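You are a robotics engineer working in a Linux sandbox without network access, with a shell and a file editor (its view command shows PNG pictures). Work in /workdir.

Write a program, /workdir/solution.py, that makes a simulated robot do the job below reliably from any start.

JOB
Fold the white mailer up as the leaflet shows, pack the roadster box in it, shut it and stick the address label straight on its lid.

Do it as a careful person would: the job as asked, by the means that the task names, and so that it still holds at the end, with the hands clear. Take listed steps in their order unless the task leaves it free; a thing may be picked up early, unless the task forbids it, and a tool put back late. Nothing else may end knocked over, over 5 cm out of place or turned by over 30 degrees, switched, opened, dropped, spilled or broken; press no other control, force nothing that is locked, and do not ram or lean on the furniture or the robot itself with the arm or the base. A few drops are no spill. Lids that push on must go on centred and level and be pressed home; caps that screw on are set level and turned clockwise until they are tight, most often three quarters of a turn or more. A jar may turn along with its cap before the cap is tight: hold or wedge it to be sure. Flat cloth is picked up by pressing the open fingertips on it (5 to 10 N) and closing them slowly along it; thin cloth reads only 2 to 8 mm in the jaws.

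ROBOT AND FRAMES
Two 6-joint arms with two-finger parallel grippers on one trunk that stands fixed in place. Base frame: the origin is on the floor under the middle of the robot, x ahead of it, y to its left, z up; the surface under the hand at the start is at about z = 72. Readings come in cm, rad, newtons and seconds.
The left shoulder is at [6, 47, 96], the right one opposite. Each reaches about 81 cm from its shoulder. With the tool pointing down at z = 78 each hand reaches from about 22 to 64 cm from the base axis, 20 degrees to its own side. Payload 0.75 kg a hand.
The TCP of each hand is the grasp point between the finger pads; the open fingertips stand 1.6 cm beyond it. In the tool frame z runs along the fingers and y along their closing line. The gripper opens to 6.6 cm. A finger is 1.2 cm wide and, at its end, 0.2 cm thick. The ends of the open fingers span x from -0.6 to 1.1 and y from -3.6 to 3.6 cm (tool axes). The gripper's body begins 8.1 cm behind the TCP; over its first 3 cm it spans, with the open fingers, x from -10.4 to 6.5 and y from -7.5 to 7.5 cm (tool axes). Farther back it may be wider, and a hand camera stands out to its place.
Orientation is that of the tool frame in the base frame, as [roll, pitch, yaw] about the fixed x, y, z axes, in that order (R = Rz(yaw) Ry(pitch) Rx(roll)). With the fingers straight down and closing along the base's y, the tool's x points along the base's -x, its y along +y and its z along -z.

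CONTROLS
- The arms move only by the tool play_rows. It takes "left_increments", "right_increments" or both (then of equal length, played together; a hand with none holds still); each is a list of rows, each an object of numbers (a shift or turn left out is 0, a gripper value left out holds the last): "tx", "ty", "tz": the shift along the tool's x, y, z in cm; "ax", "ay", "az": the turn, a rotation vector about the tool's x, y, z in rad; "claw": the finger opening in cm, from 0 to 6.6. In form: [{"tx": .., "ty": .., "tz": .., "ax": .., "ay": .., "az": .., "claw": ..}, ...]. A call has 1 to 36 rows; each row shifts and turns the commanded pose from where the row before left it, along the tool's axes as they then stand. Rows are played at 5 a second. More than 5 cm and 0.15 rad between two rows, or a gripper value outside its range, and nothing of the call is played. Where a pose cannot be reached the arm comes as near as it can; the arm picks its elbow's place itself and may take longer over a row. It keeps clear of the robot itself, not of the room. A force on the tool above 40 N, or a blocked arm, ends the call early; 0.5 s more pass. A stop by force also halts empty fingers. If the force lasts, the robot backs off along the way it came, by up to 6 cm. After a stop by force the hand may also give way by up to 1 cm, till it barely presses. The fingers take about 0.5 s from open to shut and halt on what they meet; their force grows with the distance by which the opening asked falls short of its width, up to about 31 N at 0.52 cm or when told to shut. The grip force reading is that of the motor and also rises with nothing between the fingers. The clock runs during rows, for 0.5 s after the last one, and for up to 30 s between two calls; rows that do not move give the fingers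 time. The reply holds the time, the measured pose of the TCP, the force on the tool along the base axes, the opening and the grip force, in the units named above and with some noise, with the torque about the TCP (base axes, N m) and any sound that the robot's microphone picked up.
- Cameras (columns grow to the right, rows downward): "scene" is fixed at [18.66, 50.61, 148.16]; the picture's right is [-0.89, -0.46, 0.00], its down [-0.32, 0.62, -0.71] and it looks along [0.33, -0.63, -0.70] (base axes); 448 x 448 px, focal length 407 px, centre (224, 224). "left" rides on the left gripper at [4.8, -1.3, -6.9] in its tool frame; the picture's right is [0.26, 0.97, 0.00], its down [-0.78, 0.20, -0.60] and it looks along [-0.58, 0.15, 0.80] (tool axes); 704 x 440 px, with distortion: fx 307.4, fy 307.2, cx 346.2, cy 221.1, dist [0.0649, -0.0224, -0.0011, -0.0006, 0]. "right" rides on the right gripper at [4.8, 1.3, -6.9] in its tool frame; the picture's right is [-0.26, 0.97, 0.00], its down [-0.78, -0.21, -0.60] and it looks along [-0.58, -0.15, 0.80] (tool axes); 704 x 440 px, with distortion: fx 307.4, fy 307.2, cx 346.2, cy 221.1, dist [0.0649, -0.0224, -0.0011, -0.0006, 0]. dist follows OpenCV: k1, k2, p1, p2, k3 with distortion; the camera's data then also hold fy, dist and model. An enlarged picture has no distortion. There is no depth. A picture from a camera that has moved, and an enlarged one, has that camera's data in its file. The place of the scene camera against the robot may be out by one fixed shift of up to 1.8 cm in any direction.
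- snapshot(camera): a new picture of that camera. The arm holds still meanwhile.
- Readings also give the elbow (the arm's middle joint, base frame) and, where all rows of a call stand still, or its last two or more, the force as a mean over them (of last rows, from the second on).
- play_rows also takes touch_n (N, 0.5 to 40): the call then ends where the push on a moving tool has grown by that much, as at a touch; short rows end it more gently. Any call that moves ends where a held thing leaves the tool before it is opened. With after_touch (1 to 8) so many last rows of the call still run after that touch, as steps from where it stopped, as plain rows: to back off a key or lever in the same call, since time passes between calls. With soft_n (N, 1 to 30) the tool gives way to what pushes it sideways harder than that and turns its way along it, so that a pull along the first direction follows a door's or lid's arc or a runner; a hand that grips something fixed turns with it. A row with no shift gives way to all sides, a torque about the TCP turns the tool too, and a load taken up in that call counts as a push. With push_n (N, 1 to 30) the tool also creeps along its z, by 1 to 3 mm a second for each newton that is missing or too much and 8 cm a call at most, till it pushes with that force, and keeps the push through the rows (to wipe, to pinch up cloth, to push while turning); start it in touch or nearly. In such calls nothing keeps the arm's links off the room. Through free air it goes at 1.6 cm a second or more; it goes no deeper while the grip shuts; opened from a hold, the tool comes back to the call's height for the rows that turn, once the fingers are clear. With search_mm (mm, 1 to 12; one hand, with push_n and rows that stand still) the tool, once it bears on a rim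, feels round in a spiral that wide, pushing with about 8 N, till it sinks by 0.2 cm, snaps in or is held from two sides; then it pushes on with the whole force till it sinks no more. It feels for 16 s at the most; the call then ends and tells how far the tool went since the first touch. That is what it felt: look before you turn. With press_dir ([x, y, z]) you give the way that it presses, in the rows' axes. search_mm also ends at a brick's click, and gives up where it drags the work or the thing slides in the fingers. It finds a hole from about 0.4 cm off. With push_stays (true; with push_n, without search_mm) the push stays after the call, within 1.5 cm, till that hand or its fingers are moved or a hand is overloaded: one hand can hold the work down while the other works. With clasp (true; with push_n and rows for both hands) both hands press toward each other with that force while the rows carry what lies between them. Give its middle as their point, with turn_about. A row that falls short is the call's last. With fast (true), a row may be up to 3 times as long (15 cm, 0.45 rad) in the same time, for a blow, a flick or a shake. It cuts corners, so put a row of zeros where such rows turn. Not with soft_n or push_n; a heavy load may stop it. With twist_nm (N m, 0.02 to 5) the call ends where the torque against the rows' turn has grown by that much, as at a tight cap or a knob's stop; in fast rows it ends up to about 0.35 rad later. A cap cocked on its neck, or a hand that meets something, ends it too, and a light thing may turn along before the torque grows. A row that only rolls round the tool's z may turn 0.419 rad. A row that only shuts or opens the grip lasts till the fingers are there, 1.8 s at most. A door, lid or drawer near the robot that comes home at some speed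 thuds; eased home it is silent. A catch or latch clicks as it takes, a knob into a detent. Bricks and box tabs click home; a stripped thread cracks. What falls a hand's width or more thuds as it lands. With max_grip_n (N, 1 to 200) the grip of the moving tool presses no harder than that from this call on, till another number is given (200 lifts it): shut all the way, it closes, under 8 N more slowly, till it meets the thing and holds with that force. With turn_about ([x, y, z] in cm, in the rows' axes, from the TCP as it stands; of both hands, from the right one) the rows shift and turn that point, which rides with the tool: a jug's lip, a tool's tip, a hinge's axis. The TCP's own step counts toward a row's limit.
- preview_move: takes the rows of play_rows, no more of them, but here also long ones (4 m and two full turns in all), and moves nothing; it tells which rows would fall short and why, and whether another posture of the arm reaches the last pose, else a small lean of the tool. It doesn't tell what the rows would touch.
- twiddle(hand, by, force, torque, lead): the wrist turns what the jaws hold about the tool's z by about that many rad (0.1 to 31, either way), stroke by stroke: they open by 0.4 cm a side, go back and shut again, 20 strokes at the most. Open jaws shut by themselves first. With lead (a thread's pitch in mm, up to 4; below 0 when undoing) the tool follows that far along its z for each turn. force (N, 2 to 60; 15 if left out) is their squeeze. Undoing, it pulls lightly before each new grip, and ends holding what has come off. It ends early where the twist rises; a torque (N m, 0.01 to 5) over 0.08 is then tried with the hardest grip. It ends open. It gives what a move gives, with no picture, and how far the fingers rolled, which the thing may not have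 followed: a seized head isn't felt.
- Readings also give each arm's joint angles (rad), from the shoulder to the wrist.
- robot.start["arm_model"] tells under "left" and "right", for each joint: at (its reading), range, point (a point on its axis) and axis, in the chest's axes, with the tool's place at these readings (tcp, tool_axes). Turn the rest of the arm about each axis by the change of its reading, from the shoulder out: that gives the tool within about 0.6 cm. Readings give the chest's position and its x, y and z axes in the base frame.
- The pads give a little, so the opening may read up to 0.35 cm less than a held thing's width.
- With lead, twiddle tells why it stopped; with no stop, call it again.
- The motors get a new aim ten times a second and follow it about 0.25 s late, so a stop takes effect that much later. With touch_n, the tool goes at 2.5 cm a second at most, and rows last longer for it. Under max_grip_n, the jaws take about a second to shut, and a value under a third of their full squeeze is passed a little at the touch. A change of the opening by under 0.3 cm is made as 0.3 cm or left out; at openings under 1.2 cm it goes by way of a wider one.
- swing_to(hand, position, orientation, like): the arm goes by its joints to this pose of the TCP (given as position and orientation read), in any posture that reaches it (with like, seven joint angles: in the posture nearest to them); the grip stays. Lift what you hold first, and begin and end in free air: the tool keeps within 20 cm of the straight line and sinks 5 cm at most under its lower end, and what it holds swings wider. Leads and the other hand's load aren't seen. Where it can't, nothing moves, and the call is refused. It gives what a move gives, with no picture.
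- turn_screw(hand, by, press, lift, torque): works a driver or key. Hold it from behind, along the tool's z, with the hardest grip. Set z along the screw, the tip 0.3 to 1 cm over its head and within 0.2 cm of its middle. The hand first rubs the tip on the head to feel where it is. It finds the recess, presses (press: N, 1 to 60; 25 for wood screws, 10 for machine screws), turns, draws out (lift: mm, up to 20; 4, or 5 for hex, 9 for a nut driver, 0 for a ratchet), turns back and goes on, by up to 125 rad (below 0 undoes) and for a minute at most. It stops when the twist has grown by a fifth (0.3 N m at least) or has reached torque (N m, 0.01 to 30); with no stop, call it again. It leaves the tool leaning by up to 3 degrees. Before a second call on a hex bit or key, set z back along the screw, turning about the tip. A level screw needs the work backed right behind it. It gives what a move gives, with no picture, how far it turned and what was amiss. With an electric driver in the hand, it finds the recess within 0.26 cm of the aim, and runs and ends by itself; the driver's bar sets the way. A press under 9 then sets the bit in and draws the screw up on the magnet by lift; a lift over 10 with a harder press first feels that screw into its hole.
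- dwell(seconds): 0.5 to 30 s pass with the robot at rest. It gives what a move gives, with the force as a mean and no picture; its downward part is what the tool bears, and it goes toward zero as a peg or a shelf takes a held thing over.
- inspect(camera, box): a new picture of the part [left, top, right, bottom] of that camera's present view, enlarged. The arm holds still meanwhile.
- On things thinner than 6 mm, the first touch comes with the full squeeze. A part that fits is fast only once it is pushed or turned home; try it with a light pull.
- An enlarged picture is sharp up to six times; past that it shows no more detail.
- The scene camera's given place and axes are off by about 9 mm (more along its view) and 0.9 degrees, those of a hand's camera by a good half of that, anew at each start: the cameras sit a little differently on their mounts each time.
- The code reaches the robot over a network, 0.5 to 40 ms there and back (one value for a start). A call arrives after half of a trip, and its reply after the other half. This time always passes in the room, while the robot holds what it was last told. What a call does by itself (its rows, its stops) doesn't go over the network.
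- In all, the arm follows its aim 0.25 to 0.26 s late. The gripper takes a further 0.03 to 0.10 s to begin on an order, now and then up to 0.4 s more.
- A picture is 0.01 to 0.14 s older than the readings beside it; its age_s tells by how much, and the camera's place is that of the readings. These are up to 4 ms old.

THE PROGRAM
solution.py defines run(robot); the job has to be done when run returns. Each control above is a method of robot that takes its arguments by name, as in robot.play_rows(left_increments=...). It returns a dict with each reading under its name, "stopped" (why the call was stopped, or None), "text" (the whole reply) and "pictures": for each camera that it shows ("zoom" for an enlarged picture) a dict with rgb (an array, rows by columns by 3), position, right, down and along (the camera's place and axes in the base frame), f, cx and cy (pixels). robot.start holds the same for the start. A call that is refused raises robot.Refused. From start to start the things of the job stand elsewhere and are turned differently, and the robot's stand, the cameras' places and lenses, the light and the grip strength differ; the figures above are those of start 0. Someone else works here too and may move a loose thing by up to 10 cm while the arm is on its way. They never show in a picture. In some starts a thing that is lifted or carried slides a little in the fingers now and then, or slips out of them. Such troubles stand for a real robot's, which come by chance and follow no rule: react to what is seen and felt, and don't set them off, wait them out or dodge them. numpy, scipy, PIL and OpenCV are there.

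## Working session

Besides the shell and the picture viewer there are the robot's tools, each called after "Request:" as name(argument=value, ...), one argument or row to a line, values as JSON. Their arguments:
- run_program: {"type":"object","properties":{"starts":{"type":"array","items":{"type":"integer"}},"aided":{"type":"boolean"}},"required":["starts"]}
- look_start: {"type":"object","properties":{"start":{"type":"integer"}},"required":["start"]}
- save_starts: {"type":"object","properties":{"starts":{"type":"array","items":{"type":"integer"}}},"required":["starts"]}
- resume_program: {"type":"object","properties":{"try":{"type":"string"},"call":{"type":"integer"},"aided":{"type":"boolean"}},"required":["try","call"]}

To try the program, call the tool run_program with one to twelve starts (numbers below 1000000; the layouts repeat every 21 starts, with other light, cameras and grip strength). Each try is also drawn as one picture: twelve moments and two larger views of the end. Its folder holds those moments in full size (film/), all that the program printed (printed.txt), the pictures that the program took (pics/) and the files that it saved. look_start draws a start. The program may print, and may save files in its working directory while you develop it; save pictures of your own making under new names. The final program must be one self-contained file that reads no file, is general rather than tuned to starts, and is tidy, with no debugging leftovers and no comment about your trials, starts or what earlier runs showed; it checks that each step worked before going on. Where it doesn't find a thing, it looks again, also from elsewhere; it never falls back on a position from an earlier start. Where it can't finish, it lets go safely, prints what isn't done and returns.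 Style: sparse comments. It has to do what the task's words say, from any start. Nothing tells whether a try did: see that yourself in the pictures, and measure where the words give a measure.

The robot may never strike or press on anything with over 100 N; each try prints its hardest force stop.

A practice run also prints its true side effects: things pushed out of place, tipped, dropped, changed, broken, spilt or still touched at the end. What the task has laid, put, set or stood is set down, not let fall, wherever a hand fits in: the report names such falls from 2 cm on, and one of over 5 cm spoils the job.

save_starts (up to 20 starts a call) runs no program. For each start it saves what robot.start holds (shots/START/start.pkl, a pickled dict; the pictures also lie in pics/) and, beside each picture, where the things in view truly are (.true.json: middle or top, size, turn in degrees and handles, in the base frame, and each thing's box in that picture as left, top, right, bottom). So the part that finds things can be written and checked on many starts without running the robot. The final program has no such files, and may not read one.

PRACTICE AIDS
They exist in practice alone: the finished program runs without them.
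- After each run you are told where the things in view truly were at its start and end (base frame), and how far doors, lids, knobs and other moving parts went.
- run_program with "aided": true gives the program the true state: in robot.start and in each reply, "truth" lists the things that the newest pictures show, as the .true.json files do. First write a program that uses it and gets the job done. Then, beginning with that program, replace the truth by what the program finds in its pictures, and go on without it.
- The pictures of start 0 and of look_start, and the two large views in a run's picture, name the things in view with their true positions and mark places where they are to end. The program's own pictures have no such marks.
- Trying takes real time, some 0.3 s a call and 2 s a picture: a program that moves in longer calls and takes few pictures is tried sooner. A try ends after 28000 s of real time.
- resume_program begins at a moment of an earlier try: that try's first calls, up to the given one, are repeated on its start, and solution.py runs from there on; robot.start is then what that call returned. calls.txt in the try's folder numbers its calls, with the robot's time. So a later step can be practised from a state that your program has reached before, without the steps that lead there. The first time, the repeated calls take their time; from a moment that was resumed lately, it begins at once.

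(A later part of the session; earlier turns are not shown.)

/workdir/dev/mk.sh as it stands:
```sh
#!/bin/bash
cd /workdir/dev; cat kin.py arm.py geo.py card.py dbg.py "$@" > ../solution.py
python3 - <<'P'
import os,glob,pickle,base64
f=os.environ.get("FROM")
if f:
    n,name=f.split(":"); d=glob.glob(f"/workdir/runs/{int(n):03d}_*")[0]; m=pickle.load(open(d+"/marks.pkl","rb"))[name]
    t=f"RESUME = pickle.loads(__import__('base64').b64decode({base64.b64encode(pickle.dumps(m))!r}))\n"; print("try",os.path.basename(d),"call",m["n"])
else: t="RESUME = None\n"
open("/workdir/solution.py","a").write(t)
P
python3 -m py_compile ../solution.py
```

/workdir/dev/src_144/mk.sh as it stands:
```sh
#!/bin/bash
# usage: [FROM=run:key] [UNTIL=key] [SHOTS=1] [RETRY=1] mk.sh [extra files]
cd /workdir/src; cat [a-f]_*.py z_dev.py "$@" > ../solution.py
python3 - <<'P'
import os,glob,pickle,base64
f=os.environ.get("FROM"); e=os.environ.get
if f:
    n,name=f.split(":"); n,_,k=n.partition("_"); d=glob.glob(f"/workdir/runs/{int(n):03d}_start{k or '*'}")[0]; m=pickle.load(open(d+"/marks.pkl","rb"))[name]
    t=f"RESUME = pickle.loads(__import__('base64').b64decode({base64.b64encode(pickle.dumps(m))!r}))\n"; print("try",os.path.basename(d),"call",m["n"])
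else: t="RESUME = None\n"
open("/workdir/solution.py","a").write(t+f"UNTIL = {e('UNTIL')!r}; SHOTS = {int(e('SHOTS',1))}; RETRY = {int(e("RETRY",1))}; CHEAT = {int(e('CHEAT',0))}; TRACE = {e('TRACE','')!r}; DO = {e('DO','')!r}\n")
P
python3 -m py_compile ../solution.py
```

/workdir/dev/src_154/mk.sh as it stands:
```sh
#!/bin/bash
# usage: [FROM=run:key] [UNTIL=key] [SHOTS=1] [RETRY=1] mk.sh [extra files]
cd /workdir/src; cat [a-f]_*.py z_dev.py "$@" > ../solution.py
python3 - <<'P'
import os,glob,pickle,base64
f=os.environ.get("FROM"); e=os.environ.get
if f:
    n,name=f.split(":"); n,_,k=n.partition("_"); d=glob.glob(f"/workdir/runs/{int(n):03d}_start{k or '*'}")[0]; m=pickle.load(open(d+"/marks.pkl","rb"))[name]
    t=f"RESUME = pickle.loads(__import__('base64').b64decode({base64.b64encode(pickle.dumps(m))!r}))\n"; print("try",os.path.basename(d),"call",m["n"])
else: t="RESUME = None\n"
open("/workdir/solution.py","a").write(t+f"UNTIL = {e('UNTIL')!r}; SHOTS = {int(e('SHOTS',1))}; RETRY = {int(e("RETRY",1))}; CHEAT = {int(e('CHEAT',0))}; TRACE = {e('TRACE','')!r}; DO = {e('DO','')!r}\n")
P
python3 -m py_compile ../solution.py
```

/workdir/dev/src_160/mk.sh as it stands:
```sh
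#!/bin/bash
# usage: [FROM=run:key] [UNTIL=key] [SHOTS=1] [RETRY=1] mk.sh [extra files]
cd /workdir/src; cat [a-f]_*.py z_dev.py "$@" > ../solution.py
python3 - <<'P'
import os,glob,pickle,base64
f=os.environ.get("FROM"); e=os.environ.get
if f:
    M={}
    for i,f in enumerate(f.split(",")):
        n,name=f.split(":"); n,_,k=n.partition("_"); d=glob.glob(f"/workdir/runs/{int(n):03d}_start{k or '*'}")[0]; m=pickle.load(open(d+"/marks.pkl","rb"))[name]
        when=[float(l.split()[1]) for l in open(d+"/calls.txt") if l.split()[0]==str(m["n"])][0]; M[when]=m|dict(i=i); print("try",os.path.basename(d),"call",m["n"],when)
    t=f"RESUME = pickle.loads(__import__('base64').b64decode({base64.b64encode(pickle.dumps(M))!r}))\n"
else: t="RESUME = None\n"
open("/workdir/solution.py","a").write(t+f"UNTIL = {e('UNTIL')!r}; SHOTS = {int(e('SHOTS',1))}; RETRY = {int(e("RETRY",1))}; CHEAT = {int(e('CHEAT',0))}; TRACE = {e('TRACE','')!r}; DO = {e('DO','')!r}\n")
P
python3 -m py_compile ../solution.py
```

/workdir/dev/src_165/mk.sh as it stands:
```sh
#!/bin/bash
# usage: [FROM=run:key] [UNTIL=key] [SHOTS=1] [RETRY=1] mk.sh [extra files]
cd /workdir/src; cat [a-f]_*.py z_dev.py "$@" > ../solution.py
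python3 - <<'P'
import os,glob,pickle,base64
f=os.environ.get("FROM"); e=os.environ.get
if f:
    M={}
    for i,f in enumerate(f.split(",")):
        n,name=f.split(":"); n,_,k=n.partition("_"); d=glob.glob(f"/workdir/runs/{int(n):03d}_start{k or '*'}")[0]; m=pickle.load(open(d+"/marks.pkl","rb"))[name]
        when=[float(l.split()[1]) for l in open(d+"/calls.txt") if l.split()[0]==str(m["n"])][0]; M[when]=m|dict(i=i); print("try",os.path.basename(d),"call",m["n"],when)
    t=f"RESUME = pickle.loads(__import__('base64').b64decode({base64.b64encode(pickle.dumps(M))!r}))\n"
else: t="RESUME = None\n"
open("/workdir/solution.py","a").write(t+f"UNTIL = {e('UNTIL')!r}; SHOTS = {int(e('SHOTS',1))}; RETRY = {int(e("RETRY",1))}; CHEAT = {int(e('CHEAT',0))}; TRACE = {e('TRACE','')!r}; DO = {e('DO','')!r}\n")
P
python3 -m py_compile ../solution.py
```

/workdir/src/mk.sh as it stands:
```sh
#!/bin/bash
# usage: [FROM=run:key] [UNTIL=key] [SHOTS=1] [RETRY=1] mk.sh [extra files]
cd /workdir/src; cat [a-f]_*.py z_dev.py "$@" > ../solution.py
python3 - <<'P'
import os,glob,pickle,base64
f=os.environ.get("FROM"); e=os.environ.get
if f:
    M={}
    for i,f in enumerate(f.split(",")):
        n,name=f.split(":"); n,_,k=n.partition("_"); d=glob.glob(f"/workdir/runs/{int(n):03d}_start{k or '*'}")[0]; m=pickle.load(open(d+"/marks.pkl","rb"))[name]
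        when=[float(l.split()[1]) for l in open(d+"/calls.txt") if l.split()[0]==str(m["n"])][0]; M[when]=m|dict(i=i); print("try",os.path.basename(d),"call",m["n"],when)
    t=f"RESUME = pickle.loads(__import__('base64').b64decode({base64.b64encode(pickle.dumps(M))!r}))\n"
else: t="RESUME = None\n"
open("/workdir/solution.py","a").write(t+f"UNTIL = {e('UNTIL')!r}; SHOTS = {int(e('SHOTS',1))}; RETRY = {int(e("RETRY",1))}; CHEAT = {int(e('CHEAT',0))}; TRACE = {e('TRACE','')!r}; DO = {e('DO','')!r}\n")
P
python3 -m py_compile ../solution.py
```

View /workdir/runs/168_start94/film.png

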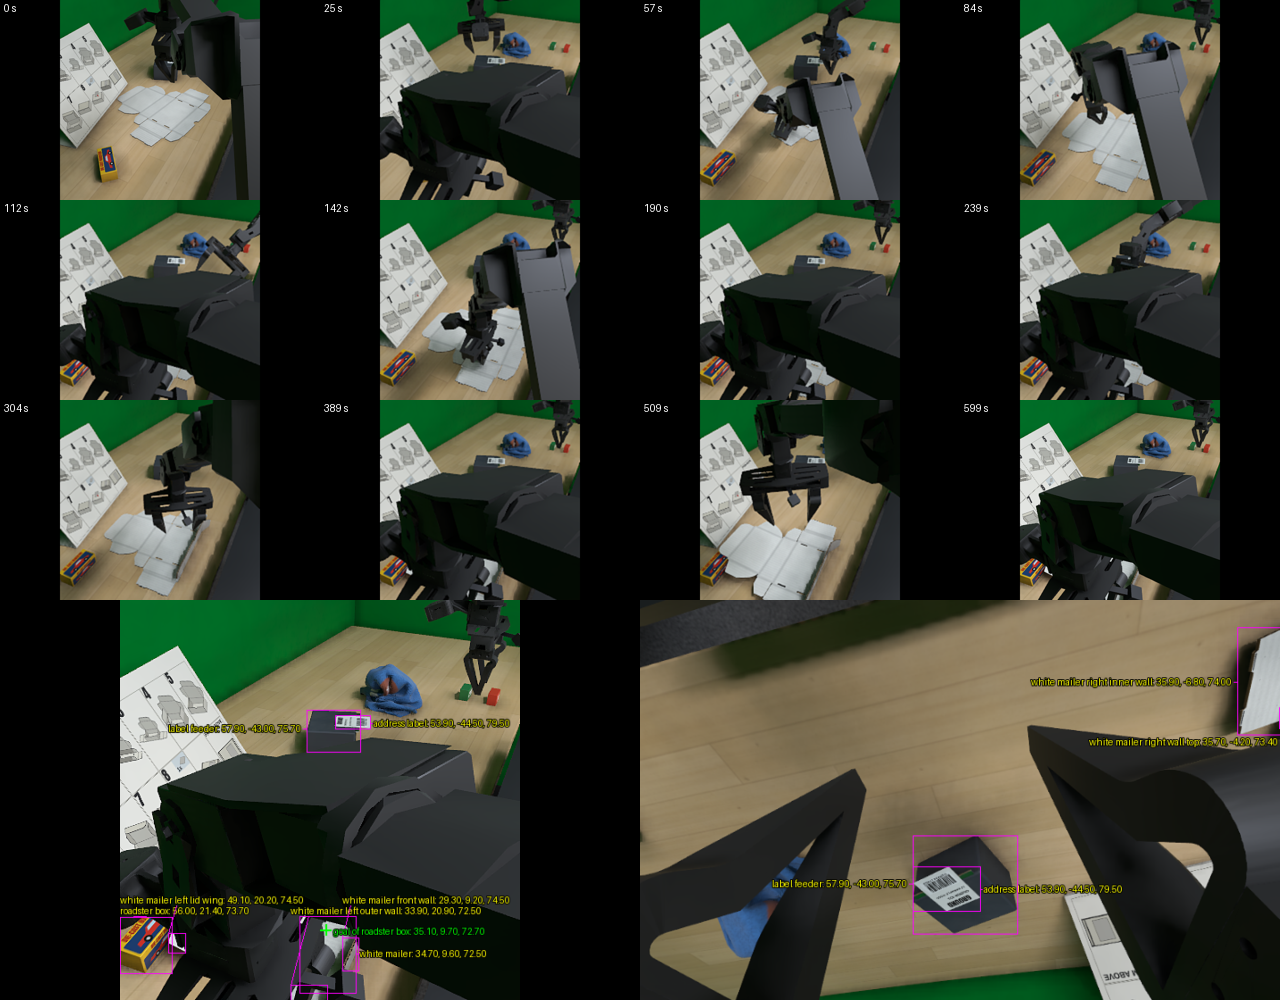

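```bash
cd /workdir/runs/168_start94; ls pics | grep png | tr '\n' ' '; echo; sed -n 95,260p calls.txt | awk '{printf "%s:%s:%s ", $1,$2,substr($4,1,4)}'; echo; cat /workdir/src/pv.py; cat /workdir/src/off.py
```

```text
000_left.png 000_right.png 000_scene.png 005_left.png 007_left.png 010_left.png 014_right.png 016_right.png 019_right.png 023_left.png 025_left.png 034_left.png 062_left.png 066_left.png 070_left.png 073_left.png 077_left.png 079_left.png 083_left.png 089_right.png 092_right.png 096_right.png 100_right.png 103_right.png 106_right.png 109_right.png 137_left.png 140_left.png 144_left.png 147_left.png 151_left.png 153_left.png 156_left.png 162_right.png 165_right.png 169_right.png 172_right.png 176_right.png 180_right.png 183_right.png 188_left.png 190_left.png 192_left.png 194_left.png 239_left.png 241_left.png 243_left.png 245_left.png 247_left.png 249_left.png 297_left.png 301_left.png 333_left.png 337_left.png 369_left.png 373_left.png 405_left.png 409_left.png 440_left.png 444_left.png 
95:139.6:swin 96:140.7:play 97:141.7:play 98:142.5:swin 99:143.4:play 100:145.2:swin 101:146.3:play 102:147.2:swin 103:148.4:play 104:149.3:play 105:150.1:swin 106:151.1:play 107:154.2:play 108:155.1:swin 109:156.8:swin 110:157.7:swin 111:159.3:swin 112:161.9:swin 113:163.1:play 114:163.1:snap 115:165.4:swin 116:166.3:swin 117:166.3:snap 118:167.3:swin 119:170.8:swin 120:170.9:snap 121:174.3:swin 122:175.6:swin 123:175.7:snap 124:177.3:swin 125:180.0:swin 126:180.0:snap 127:182.1:swin 128:182.1:snap 129:185.1:swin 130:186.5:swin 131:186.5:snap 132:188.0:swin 133:190.0:swin 134:192.4:swin 135:193.5:play 136:193.6:snap 137:195.8:swin 138:196.6:swin 139:196.7:snap 140:197.7:swin 141:201.2:swin 142:201.3:snap 143:204.7:swin 144:206.0:swin 145:206.0:snap 146:207.6:swin 147:210.5:swin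 148:211.3:swin 149:211.4:snap 150:213.1:swin 151:215.1:swin 152:215.2:snap 153:218.2:swin 154:219.4:swin 155:219.5:snap 156:220.9:swin 157:223.0:swin 158:225.9:swin 159:225.9:snap 160:228.1:swin 161:228.2:snap 162:231.8:swin 163:231.8:snap 164:233.8:swin 165:233.9:snap 166:237.2:swin 167:239.1:swin 168:240.1:play 169:241.0:swin 170:242.1:play 171:243.7:play 172:245.3:swin 173:246.3:play 174:247.2:swin 175:248.2:play 176:249.6:play 177:250.4:swin 178:251.2:swin 179:252.9:play 180:253.7:play 181:254.8:play 182:255.8:play 183:257.7:play 184:259.2:play 185:260.2:swin 186:262.1:swin 187:263.4:swin 188:264.5:play 189:267.1:play 190:268.6:play 191:269.8:play 192:277.8:play 193:280.1:play 194:288.6:dwel 195:292.8:play 196:293.6:play 197:294.5:play 198:296.0:play 199:297.5:play 200:298.4:swin 201:300.3:swin 202:301.5:swin 203:303.3:swin 204:304.2:play 205:304.2:snap 206:306.5:swin 207:306.5:snap 208:311.1:swin 209:311.1:snap 210:313.1:swin 211:313.2:snap 212:315.8:swin 213:315.8:snap 214:317.7:swin 215:317.7:snap 216:321.9:swin 217:323.8:swin 218:324.7:play 219:325.6:swin 220:326.8:play 221:328.3:play 222:330.3:swin 223:331.2:play 224:332.1:swin 225:333.1:play 226:334.5:play 227:335.3:swin 228:336.1:swin 229:337.8:play 230:338.6:play 231:339.7:play 232:340.7:play 233:342.6:play 234:344.1:play 235:345.0:swin 236:346.8:swin 237:347.8:swin 238:349.0:play 239:350.9:play 240:351.7:swin 241:352.9:play 242:353.6:swin 243:354.8:play 244:355.5:swin 245:357.1:play 246:358.3:swin 247:359.9:swin 248:360.7:swin 249:361.6:swin 250:362.5:play 251:363.2:swin 252:364.8:play 253:366.0:swin 254:367.8:swin 255:368.6:swin 256:369.6:swin 257:371.4:swin 258:372.4:play 259:373.2:swin 260:373.2:snap 
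exec(open('/workdir/src/off.py').read())
def pics(run, ns, cols=4, h=250):
    ims=[]
    for n in ns:
        f=glob.glob(f'/workdir/runs/{run}/pics/{n:03d}_*.png')[0]; ims.append(tagged(np.array(Image.open(f).convert('RGB')), f"{run[4:]} {n}"))
    sheet(ims,cols,h)
if __name__=='__main__': pics(sys.argv[1], [int(x) for x in sys.argv[2].split(',')], *map(int,sys.argv[3:]))
import glob, pickle, json, time, sys, os
from PIL import Image
for _f in sorted(glob.glob('/workdir/src/[a-f]_*.py')): exec(compile(open(_f).read(), _f, 'exec'))
np.set_printoptions(precision=2, suppress=True, linewidth=200)
class Dummy:
    def __init__(s, st): s.start = st
def draw(view, shape, state, z=1, col=(255, 0, 0), im=None):
    if im is None: im = cv2.resize(np.uint8(255 * (view.rgb / 255) ** .7 * np.where(view.free, 1, .6)[..., None] + np.where(view.free, 0, 1)[..., None] * [0, 0, 60]), None, fx=z, fy=z, interpolation=cv2.INTER_CUBIC)
    P, T = shape.edges(state); w = shape.shown(state, view.eye)
    for p, k in zip(view.project(P[w > 0]), w[w > 0]): cv2.circle(im, tuple(np.int32(((p + .5) * z - .5) * 16)), 10, col if k > .55 else (0, 255, 255), -1, cv2.LINE_AA, 4)
    return im
def sheet(ims, cols, h=None):
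    if h: ims = [cv2.resize(i, (i.shape[1] * h // i.shape[0], h), interpolation=cv2.INTER_AREA) for i in ims]
    ims = ims + [0 * ims[0]] * (-len(ims) % cols); Image.fromarray(np.vstack([np.hstack(ims[k:k + cols]) for k in range(0, len(ims), cols)])).save('/workdir/v/a.png')
def rundir(n=None):
    ds = sorted(glob.glob('/workdir/runs/*'), key=os.path.getmtime)
    return ds[-1] if n is None else glob.glob(f'/workdir/runs/{n:03d}_*' if isinstance(n, int) else f'/workdir/runs/{n}')[0]
def records(n=None): return pickle.load(open(rundir(n) + '/views.pkl', 'rb'))
def load(r):
    rig = Dummy(None); rig.arm = {}
    for h, d in r['arms'].items(): a = rig.arm[h] = Arm.__new__(Arm); vars(a).update(d)
    return View(rig, r['hand'], r['lens'] | dict(rgb=cv2.imdecode(r['png'], 1)))
def tagged(im, t): im = np.ascontiguousarray(im); cv2.putText(im, t, (5, 20), 0, .7, (255, 255, 0), 2); return im
def raw(r): return tagged(cv2.imdecode(r['png'], 1), f"{r['n']} {r['hand'][0]} {r['stage']}")
def job_at(run, key):
    """A job with the state of a mark; its rig only records waypoints."""
    m = pickle.loads(pickle.load(open(glob.glob(f'/workdir/runs/{run}')[0] + '/marks.pkl', 'rb'))[key]['blob'])
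    s = Job.__new__(Job); vars(s).update(m['job']); s.rig = Rig.__new__(Rig); vars(s.rig).update(m['rig']); s.rig.arm = s.arm = {}; s.rig.heard = ''
    for h, d in m['arms'].items(): a = s.arm[h] = Arm.__new__(Arm); vars(a).update(d)
    return s
def joints(arm, path, flip=False):
    q = arm.solve(*path[0][:2], np.zeros(6))
    if q is None: return None
    if flip: q = wrap(q * [1, 1, 1, 1, -1, 1] + [0, 0, 0, np.pi, 0, np.pi])
    out = []
    for p, R, *_ in path:
        q = arm.solve(p, R, q); out.append(q)
        if q is None: return None
    return np.array(out)
```

```bash
cd /workdir/src; python3 pv.py 168_start94 239,241,243,245,247,249,297,301,333,337,440,444 3 300
```

```text
(no output)
```

View /workdir/v/a.png

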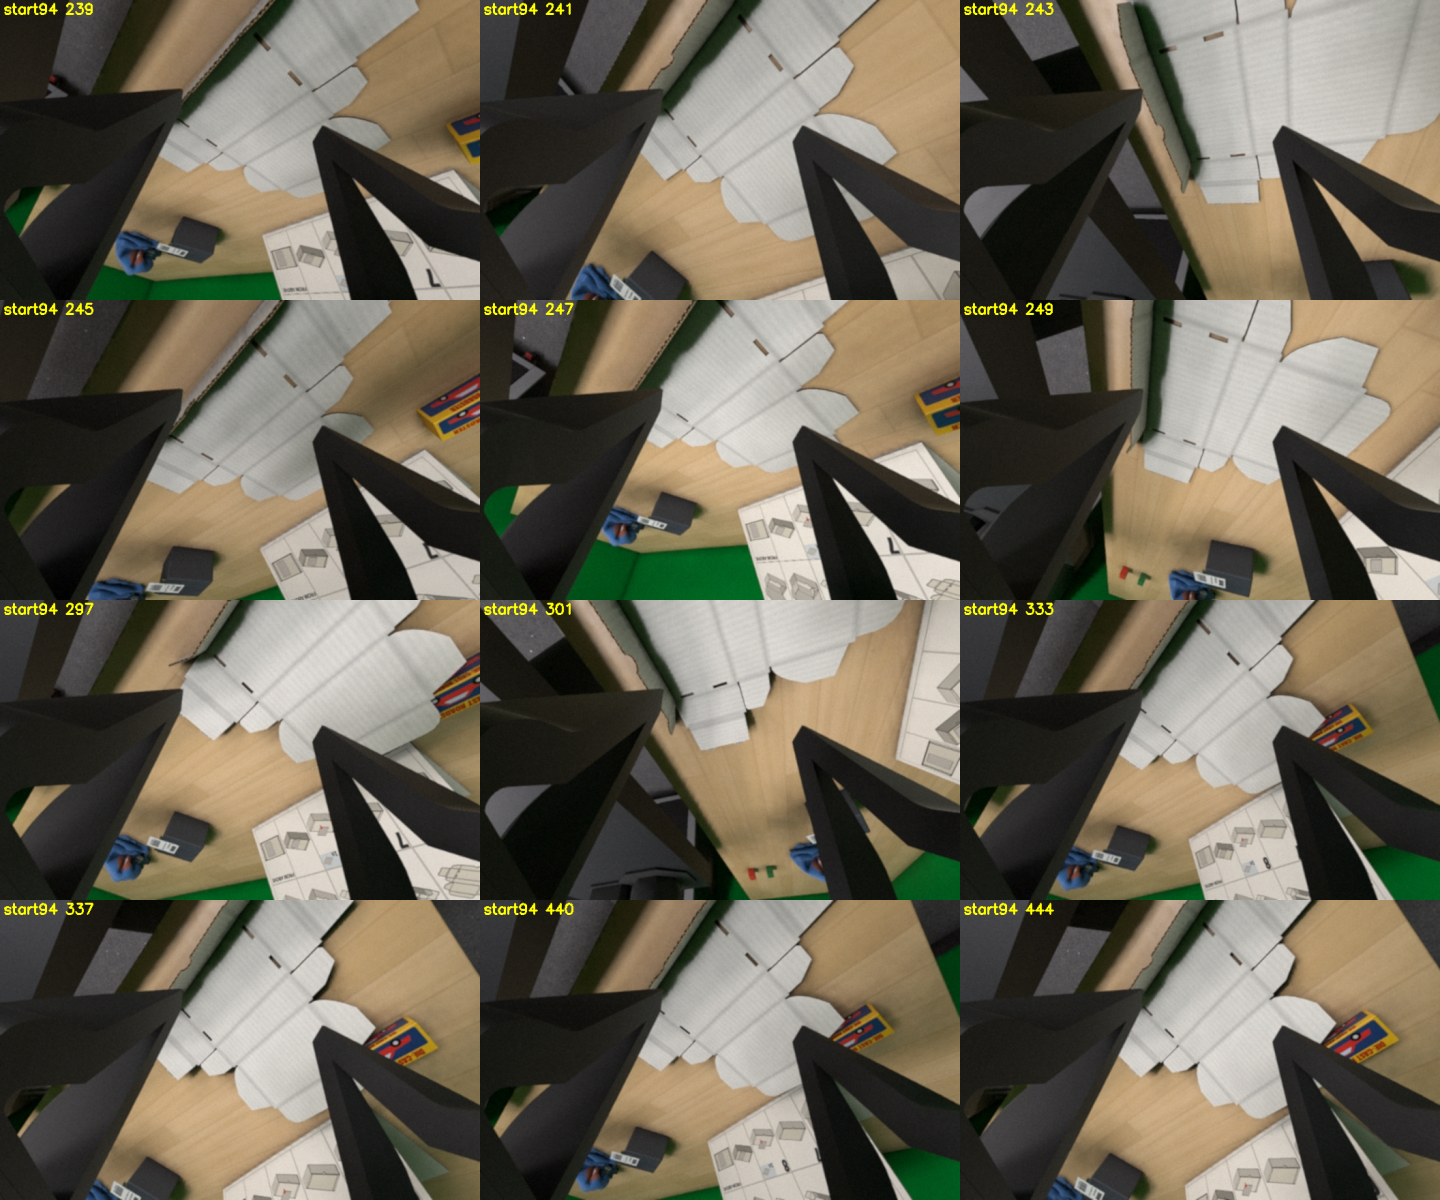

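```bash
cd /workdir/src; UNTIL=pack ./mk.sh
```

```text
(no output)
```

Request:
run_program(
  starts=[94,92,88],
  aided=true,
)

```text
start 94: the program ran to its end; ended at 817 s after 547 calls; force stops 0; side effects: none; picture: runs/169_start94/film.png
truly, at the start (base frame, cm): white mailer middle [42.3, -16.0, 72.1], turned -102.0 degrees; roadster box middle [48.9, 16.5, 73.7], turned -46.0 degrees; white mailer inside top [42.7, -16.1, 72.3], turned -102.0 degrees; address label middle [53.9, -44.5, 79.5], turned -69.0 degrees; white mailer left front ear middle [37.1, -3.9, 72.1], turned to -0.0 degrees (shut 90.0, open 0.0); white mailer left inner wall middle [45.6, 0.3, 72.1], turned to 0.0 degrees (shut 90.0, open 0.0); white mailer left wall top middle [45.1, -2.3, 72.1], turned to 0.0 degrees (shut 90.0, open 0.0); white mailer left outer wall middle [44.5, -5.0, 72.1], turned to -0.0 degrees (shut 90.0, open 0.0); white mailer right inner wall middle [39.0, -32.3, 72.1], turned to 0.0 degrees (shut 90.0, open 0.0); white mailer right wall top middle [39.5, -29.7, 72.1], turned to 0.0 degrees (shut 90.0, open 0.0); label feeder middle [57.9, -43.0, 75.7], turned -69.0 degrees; white mailer right outer wall middle [40.0, -27.0, 72.1], turned to -0.0 degrees (shut 90.0, open 0.0); white mailer front wall middle [34.8, -14.5, 72.1], turned to 0.0 degrees (shut 90.0, open 0.0); white mailer right back ear middle [47.5, -28.0, 72.1], turned to 0.0 degrees (shut 90.0, open 0.0); white mailer left back ear middle [51.8, -7.0, 72.1], turned to 0.0 degrees (shut 90.0, open 0.0); white mailer right front ear middle [32.8, -25.0, 72.1], turned to -0.0 degrees (shut 90.0, open 0.0)
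truly, at the end (base frame, cm): white mailer middle [35.4, 0.8, 72.1], turned -89.0 degrees; roadster box middle [55.3, 21.4, 73.7], turned -89.0 degrees; white mailer inside top [35.8, 0.8, 72.3], turned -89.0 degrees; address label middle [53.9, -44.5, 79.5], turned -69.0 degrees; white mailer right lid wing middle [42.4, -8.5, 82.0], turned to 7.7 degrees (shut 90.0, open 0.0); white mailer left lid wing middle [42.2, 10.3, 81.9], turned to -0.2 degrees (shut 90.0, open 0.0); white mailer right wall top middle [35.6, -7.8, 77.0], turned to 82.2 degrees (shut 90.0, open 0.0); white mailer left wall top middle [35.2, 9.3, 77.0], turned to 83.4 degrees (shut 90.0, open 0.0); white mailer right front ear middle [32.6, -7.8, 74.4], turned to 89.4 degrees (shut 90.0, open 0.0); white mailer left outer wall middle [35.2, 9.6, 74.6], turned to 89.4 degrees (shut 90.0, open 0.0); white mailer right outer wall middle [35.6, -8.1, 74.6], turned to 89.4 degrees (shut 90.0, open 0.0); white mailer right inner wall middle [35.6, -7.4, 74.7], turned to 96.9 degrees (shut 90.0, open 0.0); white mailer left inner wall middle [35.2, 8.9, 74.7], turned to 95.7 degrees (shut 90.0, open 0.0); label feeder middle [57.9, -43.0, 75.7], turned -69.0 degrees; white mailer right back ear middle [38.6, -7.7, 74.4], turned to 89.4 degrees (shut 90.0, open 0.0); white mailer tuck flap middle [44.6, 0.9, 88.5], turned to -0.0 degrees (shut 90.0, open 0.0)
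truly, parts that move: white mailer left front ear turns from 90 (shut) to 0 (open) degrees: -0 at the start, -31.1 to 131.8 on the way, 89.4 at the end; white mailer left inner wall turns from 90 (shut) to 0 (open) degrees: 0 at the start, 0 to 106.3 on the way, 95.7 at the end; white mailer left wall top turns from 90 (shut) to 0 (open) degrees: 0 at the start, 0 to 98.5 on the way, 83.4 at the end; white mailer left outer wall turns from 90 (shut) to 0 (open) degrees: -0 at the start, -0.1 to 90.6 on the way, 89.4 at the end; white mailer right inner wall turns from 90 (shut) to 0 (open) degrees: 0 at the start, 0 to 109.4 on the way, 96.9 at the end; white mailer right wall top turns from 90 (shut) to 0 (open) degrees: 0 at the start, 0 to 99.2 on the way, 82.2 at the end; white mailer right outer wall turns from 90 (shut) to 0 (open) degrees: -0 at the start, -0.1 to 90.5 on the way, 89.4 at the end; white mailer front wall turns from 90 (shut) to 0 (open) degrees: 0 at the start, 0 to 149.1 on the way, 89.3 at the end
Trying again: the mailer is not seen as it should be

start 92: the program ran to its end; ended at 714 s after 487 calls; force stops 0; side effects: none; picture: runs/169_start92/film.png
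truly, at the start (base frame, cm): white mailer middle [37.9, -1.5, 72.1], turned -85.0 degrees; roadster box middle [53.6, 31.9, 73.7], turned 41.0 degrees; white mailer inside top [38.3, -1.5, 72.3], turned -85.0 degrees; address label middle [52.9, -34.6, 79.5], turned -79.0 degrees; white mailer right front ear middle [31.3, -12.9, 72.1], turned to -0.0 degrees (shut 90.0, open 0.0); white mailer right outer wall middle [38.9, -12.7, 72.1], turned to -0.0 degrees (shut 90.0, open 0.0); white mailer right wall top middle [39.1, -15.4, 72.1], turned to 0.0 degrees (shut 90.0, open 0.0); white mailer right inner wall middle [39.4, -18.1, 72.1], turned to 0.0 degrees (shut 90.0, open 0.0); white mailer left wall top middle [36.6, 12.4, 72.1], turned to 0.0 degrees (shut 90.0, open 0.0); white mailer left outer wall middle [36.9, 9.7, 72.1], turned to -0.0 degrees (shut 90.0, open 0.0); white mailer left inner wall middle [36.4, 15.1, 72.1], turned to 0.0 degrees (shut 90.0, open 0.0); white mailer left front ear middle [29.4, 8.5, 72.1], turned to -0.0 degrees (shut 90.0, open 0.0); white mailer front wall middle [30.3, -2.2, 72.1], turned to 0.0 degrees (shut 90.0, open 0.0); white mailer left back ear middle [44.4, 9.9, 72.1], turned to 0.0 degrees (shut 90.0, open 0.0); white mailer right back ear middle [46.3, -11.5, 72.1], turned to 0.0 degrees (shut 90.0, open 0.0); white mailer back wall middle [45.5, -0.8, 72.1], turned to -0.0 degrees (shut 90.0, open 0.0)
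truly, at the end (base frame, cm): white mailer middle [36.0, -0.1, 72.1], turned -90.0 degrees; roadster box middle [53.6, 31.9, 73.7], turned 41.0 degrees; white mailer inside top [36.4, -0.1, 72.3], turned -90.0 degrees; address label middle [52.9, -34.6, 79.5], turned -79.0 degrees; white mailer right lid wing middle [42.7, -9.5, 82.0], turned to 0.9 degrees (shut 90.0, open 0.0); white mailer left lid wing middle [42.7, 9.3, 82.0], turned to -0.4 degrees (shut 90.0, open 0.0); white mailer right wall top middle [36.1, -8.6, 77.0], turned to 83.2 degrees (shut 90.0, open 0.0); white mailer left wall top middle [36.0, 8.4, 77.0], turned to 83.3 degrees (shut 90.0, open 0.0); white mailer right front ear middle [33.0, -8.6, 74.4], turned to 89.4 degrees (shut 90.0, open 0.0); white mailer right outer wall middle [36.1, -8.9, 74.6], turned to 89.4 degrees (shut 90.0, open 0.0); label feeder middle [57.1, -33.7, 75.7], turned -79.0 degrees; white mailer left outer wall middle [36.0, 8.8, 74.6], turned to 89.4 degrees (shut 90.0, open 0.0); white mailer right inner wall middle [36.1, -8.2, 74.7], turned to 95.8 degrees (shut 90.0, open 0.0); white mailer left inner wall middle [36.0, 8.1, 74.7], turned to 96.0 degrees (shut 90.0, open 0.0); white mailer right back ear middle [39.0, -8.6, 74.4], turned to 89.4 degrees (shut 90.0, open 0.0); white mailer tuck flap middle [44.6, -0.1, 88.7], turned to -0.0 degrees (shut 90.0, open 0.0)
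truly, parts that move: white mailer right front ear turns from 90 (shut) to 0 (open) degrees: -0 at the start, -39.7 to 137.6 on the way, 89.4 at the end; white mailer right outer wall turns from 90 (shut) to 0 (open) degrees: -0 at the start, -0.1 to 90.5 on the way, 89.4 at the end; white mailer right wall top turns from 90 (shut) to 0 (open) degrees: 0 at the start, 0 to 98.9 on the way, 83.2 at the end; white mailer right inner wall turns from 90 (shut) to 0 (open) degrees: 0 at the start, 0 to 100.4 on the way, 95.8 at the end; white mailer left wall top turns from 90 (shut) to 0 (open) degrees: 0 at the start, 0 to 98.6 on the way, 83.3 at the end; white mailer left outer wall turns from 90 (shut) to 0 (open) degrees: -0 at the start, -0.1 to 90.5 on the way, 89.4 at the end; white mailer left inner wall turns from 90 (shut) to 0 (open) degrees: 0 at the start, 0 to 107.5 on the way, 96 at the end; white mailer left front ear turns from 90 (shut) to 0 (open) degrees: -0 at the start, -31.8 to 133.7 on the way, 89.4 at the end
Trying again: the fingers missed the card

start 88: the program ran to its end; ended at 770 s after 526 calls; force stops 0; side effects: none; picture: runs/169_start88/film.png
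truly, at the start (base frame, cm): white mailer middle [37.1, -18.5, 72.1], turned -36.0 degrees; roadster box middle [49.3, 21.7, 73.7], turned 88.0 degrees; white mailer inside top [37.3, -18.1, 72.3], turned -36.0 degrees; address label middle [41.1, -39.3, 79.5], turned -119.0 degrees; label feeder middle [44.9, -41.4, 75.7], turned -119.0 degrees; white mailer right front ear middle [41.4, -30.9, 72.1], turned to -0.0 degrees (shut 90.0, open 0.0); white mailer front wall middle [32.6, -24.6, 72.1], turned to 0.0 degrees (shut 90.0, open 0.0); white mailer right outer wall middle [46.2, -25.1, 72.1], turned to -0.0 degrees (shut 90.0, open 0.0); white mailer right wall top middle [48.4, -26.7, 72.1], turned to 0.0 degrees (shut 90.0, open 0.0); white mailer right inner wall middle [50.6, -28.3, 72.1], turned to 0.0 degrees (shut 90.0, open 0.0); white mailer left lid wing middle [38.5, -0.6, 72.1], turned to 0.0 degrees (shut 90.0, open 0.0); white mailer left back ear middle [32.8, -6.1, 72.1], turned to 0.0 degrees (shut 90.0, open 0.0); white mailer right back ear middle [50.2, -18.7, 72.1], turned to 0.0 degrees (shut 90.0, open 0.0); white mailer lid middle [46.0, -6.2, 72.1], turned to -0.0 degrees (shut 90.0, open 0.0); white mailer left front ear middle [24.0, -18.2, 72.1], turned to -0.0 degrees (shut 90.0, open 0.0); white mailer tuck flap middle [50.2, -0.5, 72.1], turned to 0.0 degrees (shut 90.0, open 0.0)
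truly, at the end (base frame, cm): white mailer middle [37.0, -0.5, 72.1], turned -90.0 degrees; roadster box middle [57.7, 18.8, 73.7], turned 88.0 degrees; white mailer inside top [37.4, -0.5, 72.3], turned -90.0 degrees; address label middle [41.1, -39.3, 79.5], turned -119.0 degrees; label feeder middle [44.9, -41.4, 75.7], turned -119.0 degrees; white mailer left lid wing middle [43.7, 8.9, 82.0], turned to 0.3 degrees (shut 90.0, open 0.0); white mailer right lid wing middle [43.6, -9.9, 82.0], turned to 1.0 degrees (shut 90.0, open 0.0); white mailer left wall top middle [37.0, 8.0, 77.0], turned to 83.8 degrees (shut 90.0, open 0.0); white mailer right wall top middle [36.9, -9.0, 77.0], turned to 81.4 degrees (shut 90.0, open 0.0); white mailer right front ear middle [33.9, -9.0, 74.4], turned to 89.4 degrees (shut 90.0, open 0.0); white mailer left outer wall middle [37.0, 8.3, 74.6], turned to 89.4 degrees (shut 90.0, open 0.0); white mailer right outer wall middle [36.9, -9.4, 74.6], turned to 89.5 degrees (shut 90.0, open 0.0); white mailer left inner wall middle [37.0, 7.6, 74.7], turned to 95.3 degrees (shut 90.0, open 0.0); white mailer right inner wall middle [36.9, -8.6, 74.7], turned to 97.7 degrees (shut 90.0, open 0.0); white mailer left back ear middle [40.0, 8.0, 74.4], turned to 89.4 degrees (shut 90.0, open 0.0); white mailer right back ear middle [39.9, -9.0, 74.4], turned to 89.4 degrees (shut 90.0, open 0.0)
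truly, parts that move: white mailer right front ear turns from 90 (shut) to 0 (open) degrees: -0 at the start, -41.4 to 135.7 on the way, 89.4 at the end; white mailer front wall turns from 90 (shut) to 0 (open) degrees: 0 at the start, 0 to 149.7 on the way, 89.2 at the end; white mailer right outer wall turns from 90 (shut) to 0 (open) degrees: -0 at the start, -0.1 to 90.5 on the way, 89.5 at the end; white mailer right wall top turns from 90 (shut) to 0 (open) degrees: 0 at the start, 0 to 99.1 on the way, 81.4 at the end; white mailer right inner wall turns from 90 (shut) to 0 (open) degrees: 0 at the start, 0 to 103.4 on the way, 97.7 at the end; white mailer left lid wing turns from 90 (shut) to 0 (open) degrees: 0 at the start, 0 to 1.5 on the way, 0.3 at the end; white mailer left back ear turns from 90 (shut) to 0 (open) degrees: 0 at the start, -3.7 to 142.2 on the way, 89.4 at the end; white mailer right back ear turns from 90 (shut) to 0 (open) degrees: 0 at the start, -1.3 to 139.4 on the way, 89.4 at the end
```

```bash
cd /workdir/runs; awk '/== left_side/{exit} {print}' 169_start94/log.txt | cut -c1-200; grep -B6 -A8 TROUBLE 169_start92/log.txt | cut -c1-200; grep calibrate 169_start88/log.txt 169_start92/log.txt
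```

```text
== survey @0 sim 0 real 0 cpu 0
  calibrate [1.4 1.1 0.6 1.  0.6 0.5] off [ 1.01 -0.97] yaw -1.0 0.3s
== clear_box @16 sim 28 real 23 cpu 5
  box 18 true 49.9 15.5 z1.7 -46 +0.7 +0.4 -1
  box 20 true 49.9 15.5 z1.7 -46 +0.2 -0.5 -0
  [23] take_box: x=43.3 y=-17.0 yaw=-102
  carried [-0.49  0.16  0.18] w 4.32 
  box 30 true 56.3 20.4 z1.7 -89 +0.3 -0.1 -0
== lay_out @31 sim 47 real 39 cpu 5
  [47] drag: x=36.7 y=-3.2 yaw=-86
  calibrate [2.2 3.4 2.2 3.  1.4 2.1 2.7 2.5 3.1 1.9 1.8 2.6 1.2 1.8 2.9 1.8 1.4 0.8 1.7] off [ 0.75 -0.95] yaw -0.6 0.5s
  calibrate [2.2 3.4 2.2 3.  1.4 2.1 2.7 2.5 3.1 1.9 1.8 2.6 1.2 1.8 2.9 1.8 1.4 0.8 1.7] off [ 0.75 -0.95] yaw -0.6 1.1s
  [113] drag: x=35.5 y=-1.8 yaw=-88
  calibrate [2.3 4.  2.  3.6 1.7 2.6 3.  2.1 2.8 1.7 2.  2.5 1.1 2.  2.4 1.4 1.1 1.1 1.7 2.1 2.9 2.2 2.2 2.8 1.3 2.3 1.2 2.6 2.2 1.4 2.7 1.7 2.1] off [ 0.64 -0.96] yaw -0.9 0.8s
== front_wall @163 sim 226 real 182 cpu 16
  fit 167 r2.4 0.14 x=35.4+0.02 y=-1.8-0.04 yaw=-88-0.8 F=0+12 | F=12
  fit 167 r12 0.14 x=35.4+0.02 y=-1.8-0.04 yaw=-88-0.8 F=0+12 | F=12
  fit 171 r2.4 0.24 x=35.4+0.15 y=-1.8-0.04 yaw=-88-1.0 | F=-1
  fit 171 r12 0.24 x=35.4+0.15 y=-1.8-0.04 yaw=-88-1.0 | F=-1
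  [191] pry_ear -1: y=-2.0 yaw=-87 LFE=29
  [199] pinch left: LFE=44
  [207] lever_wall -1: y=-2.2 yaw=-88 F=88 LFE=4 RFE=-20
  fit 216 r2.4 0.09 x=35.3+0.08 y=-2.4+0.18 yaw=-87-1.4 F=88-8 LFE=4-3 | F=81
  fit 216 r12 0.09 x=35.3+0.08 y=-2.4+0.18 yaw=-87-1.4 F=88-8 LFE=4-3 | F=81
  fit 220 r2.4 0.14 x=35.3+0.20 y=-2.4+0.25 yaw=-87-1.9 | F=86
  fit 220 r12 0.14 x=35.3+0.20 y=-2.4+0.25 yaw=-87-1.9 | F=86
TROUBLE 220 look < front_wall Trouble('the mailer is not seen as it should be')
     l tip [ 7.06 -5.91 16.3 ] err [ 0.12 -0.07 -0.17] w 6.6
     r tip [ 36.16 -10.42  22.96] err [ 0.15 -0.18 -0.04] w 3.76
  [221] trouble: x=35.3 y=-2.4 yaw=-87
  fit 239 r2.4 0.44 x=35.3+0.13 y=-2.4+0.22 yaw=-87-1.6 | F=88
== back_wall @239 sim 339 real 290 cpu 30
  fit 243 r2.4 0.52 x=35.3+0.04 y=-2.4+0.11 yaw=-87-1.7 | F=89 B=-0 lid=0
  [263] pry_ear 1: LBE=27
  [271] pinch left: LBE=43
  [278] lever_wall 1: y=-2.6 B=26 LBE=13
  [286] pinch left: B=55 lid=6
  [297] overfold 30 30: x=33.8 y=-3.1 yaw=-88 B=77 lid=-17 LBE=5 RBE=-1
  fit 306 r2.4 0.42 x=33.8+0.17 y=-3.1+0.22 yaw=-88-1.0 F=88+3 | F=91 B=77 lid=-16
== lay_out @19 sim 32 real 28 cpu 5
  [35] drag: x=35.0 y=-1.4 yaw=-87
  calibrate [3.1 3.3 2.  1.3 3.3 2.2 1.3 4.  1.5 3.2 4.8 5.7 2.1 1.5 5.7 2.2 1.3 6.9 4.3 2.4] off [ 0.22 -0.04] yaw -0.6 0.7s
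== front_wall @85 sim 116 real 98 cpu 10
  fit 89 r2.4 0.40 x=35.0-0.10 y=-1.5+0.12 yaw=-87-0.9 | F=0
  [109] pry_ear -1: y=-1.6
TROUBLE 116 pinch < lever_wall < front_wall Trouble('the fingers missed the card')
     l tip [ 9.53 -8.62  0.79] err [ 0.18 -0.06 -0.2 ] w 0.0
     r tip [0.33 2.98 0.6 ] err [ 0.24  0.13 -0.09] w 3.77
  [117] trouble: 
  fit 140 r2.4 0.56 x=34.9+0.04 y=-1.7+0.03 yaw=-87-0.6 | F=-0
  [160] pry_ear -1: y=-1.8 LFE=25
  [168] pinch left: LFE=41
  [176] lever_wall -1: x=34.8 y=-2.0 F=88 LFE=1 RFE=-20
  fit 185 r2.4 0.51 x=34.7-0.07 y=-2.1+0.08 yaw=-87-0.7 | F=89
169_start88/log.txt:  calibrate [1.2 1.  1.2 0.7 0.4 0.5] off [0.3  1.49] yaw 1.4 0.5s
169_start88/log.txt:  calibrate [2.2 1.1 2.2 2.1 2.2 2.2 2.8 1.6 2.2 1.  1.2 2.5 1.7 1.2 2.1 1.1 1.9 1.9 1.9 2.7] off [-0.01  0.65] yaw 1.2 0.6s
169_start88/log.txt:  calibrate [2.4 1.3 2.3 2.5 2.6 2.7 2.7 1.6 2.1 1.1 1.3 2.2 2.  1.  2.  1.3 1.4 2.  1.6 2.8 2.3 1.7 2.4 1.9 1.7 2.3 2.1 1.  1.5 2.9 1.6 1.1 1.9 2.4] off [-0.09  0.65] yaw 0.7 0.9s
169_start92/log.txt:  calibrate [1.6 1.4 1.7 0.8 1.1 1. ] off [0.21 0.1 ] yaw 0.2 0.2s
169_start92/log.txt:  calibrate [3.1 3.3 2.  1.3 3.3 2.2 1.3 4.  1.5 3.2 4.8 5.7 2.1 1.5 5.7 2.2 1.3 6.9 4.3 2.4] off [ 0.22 -0.04] yaw -0.6 0.7s
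```

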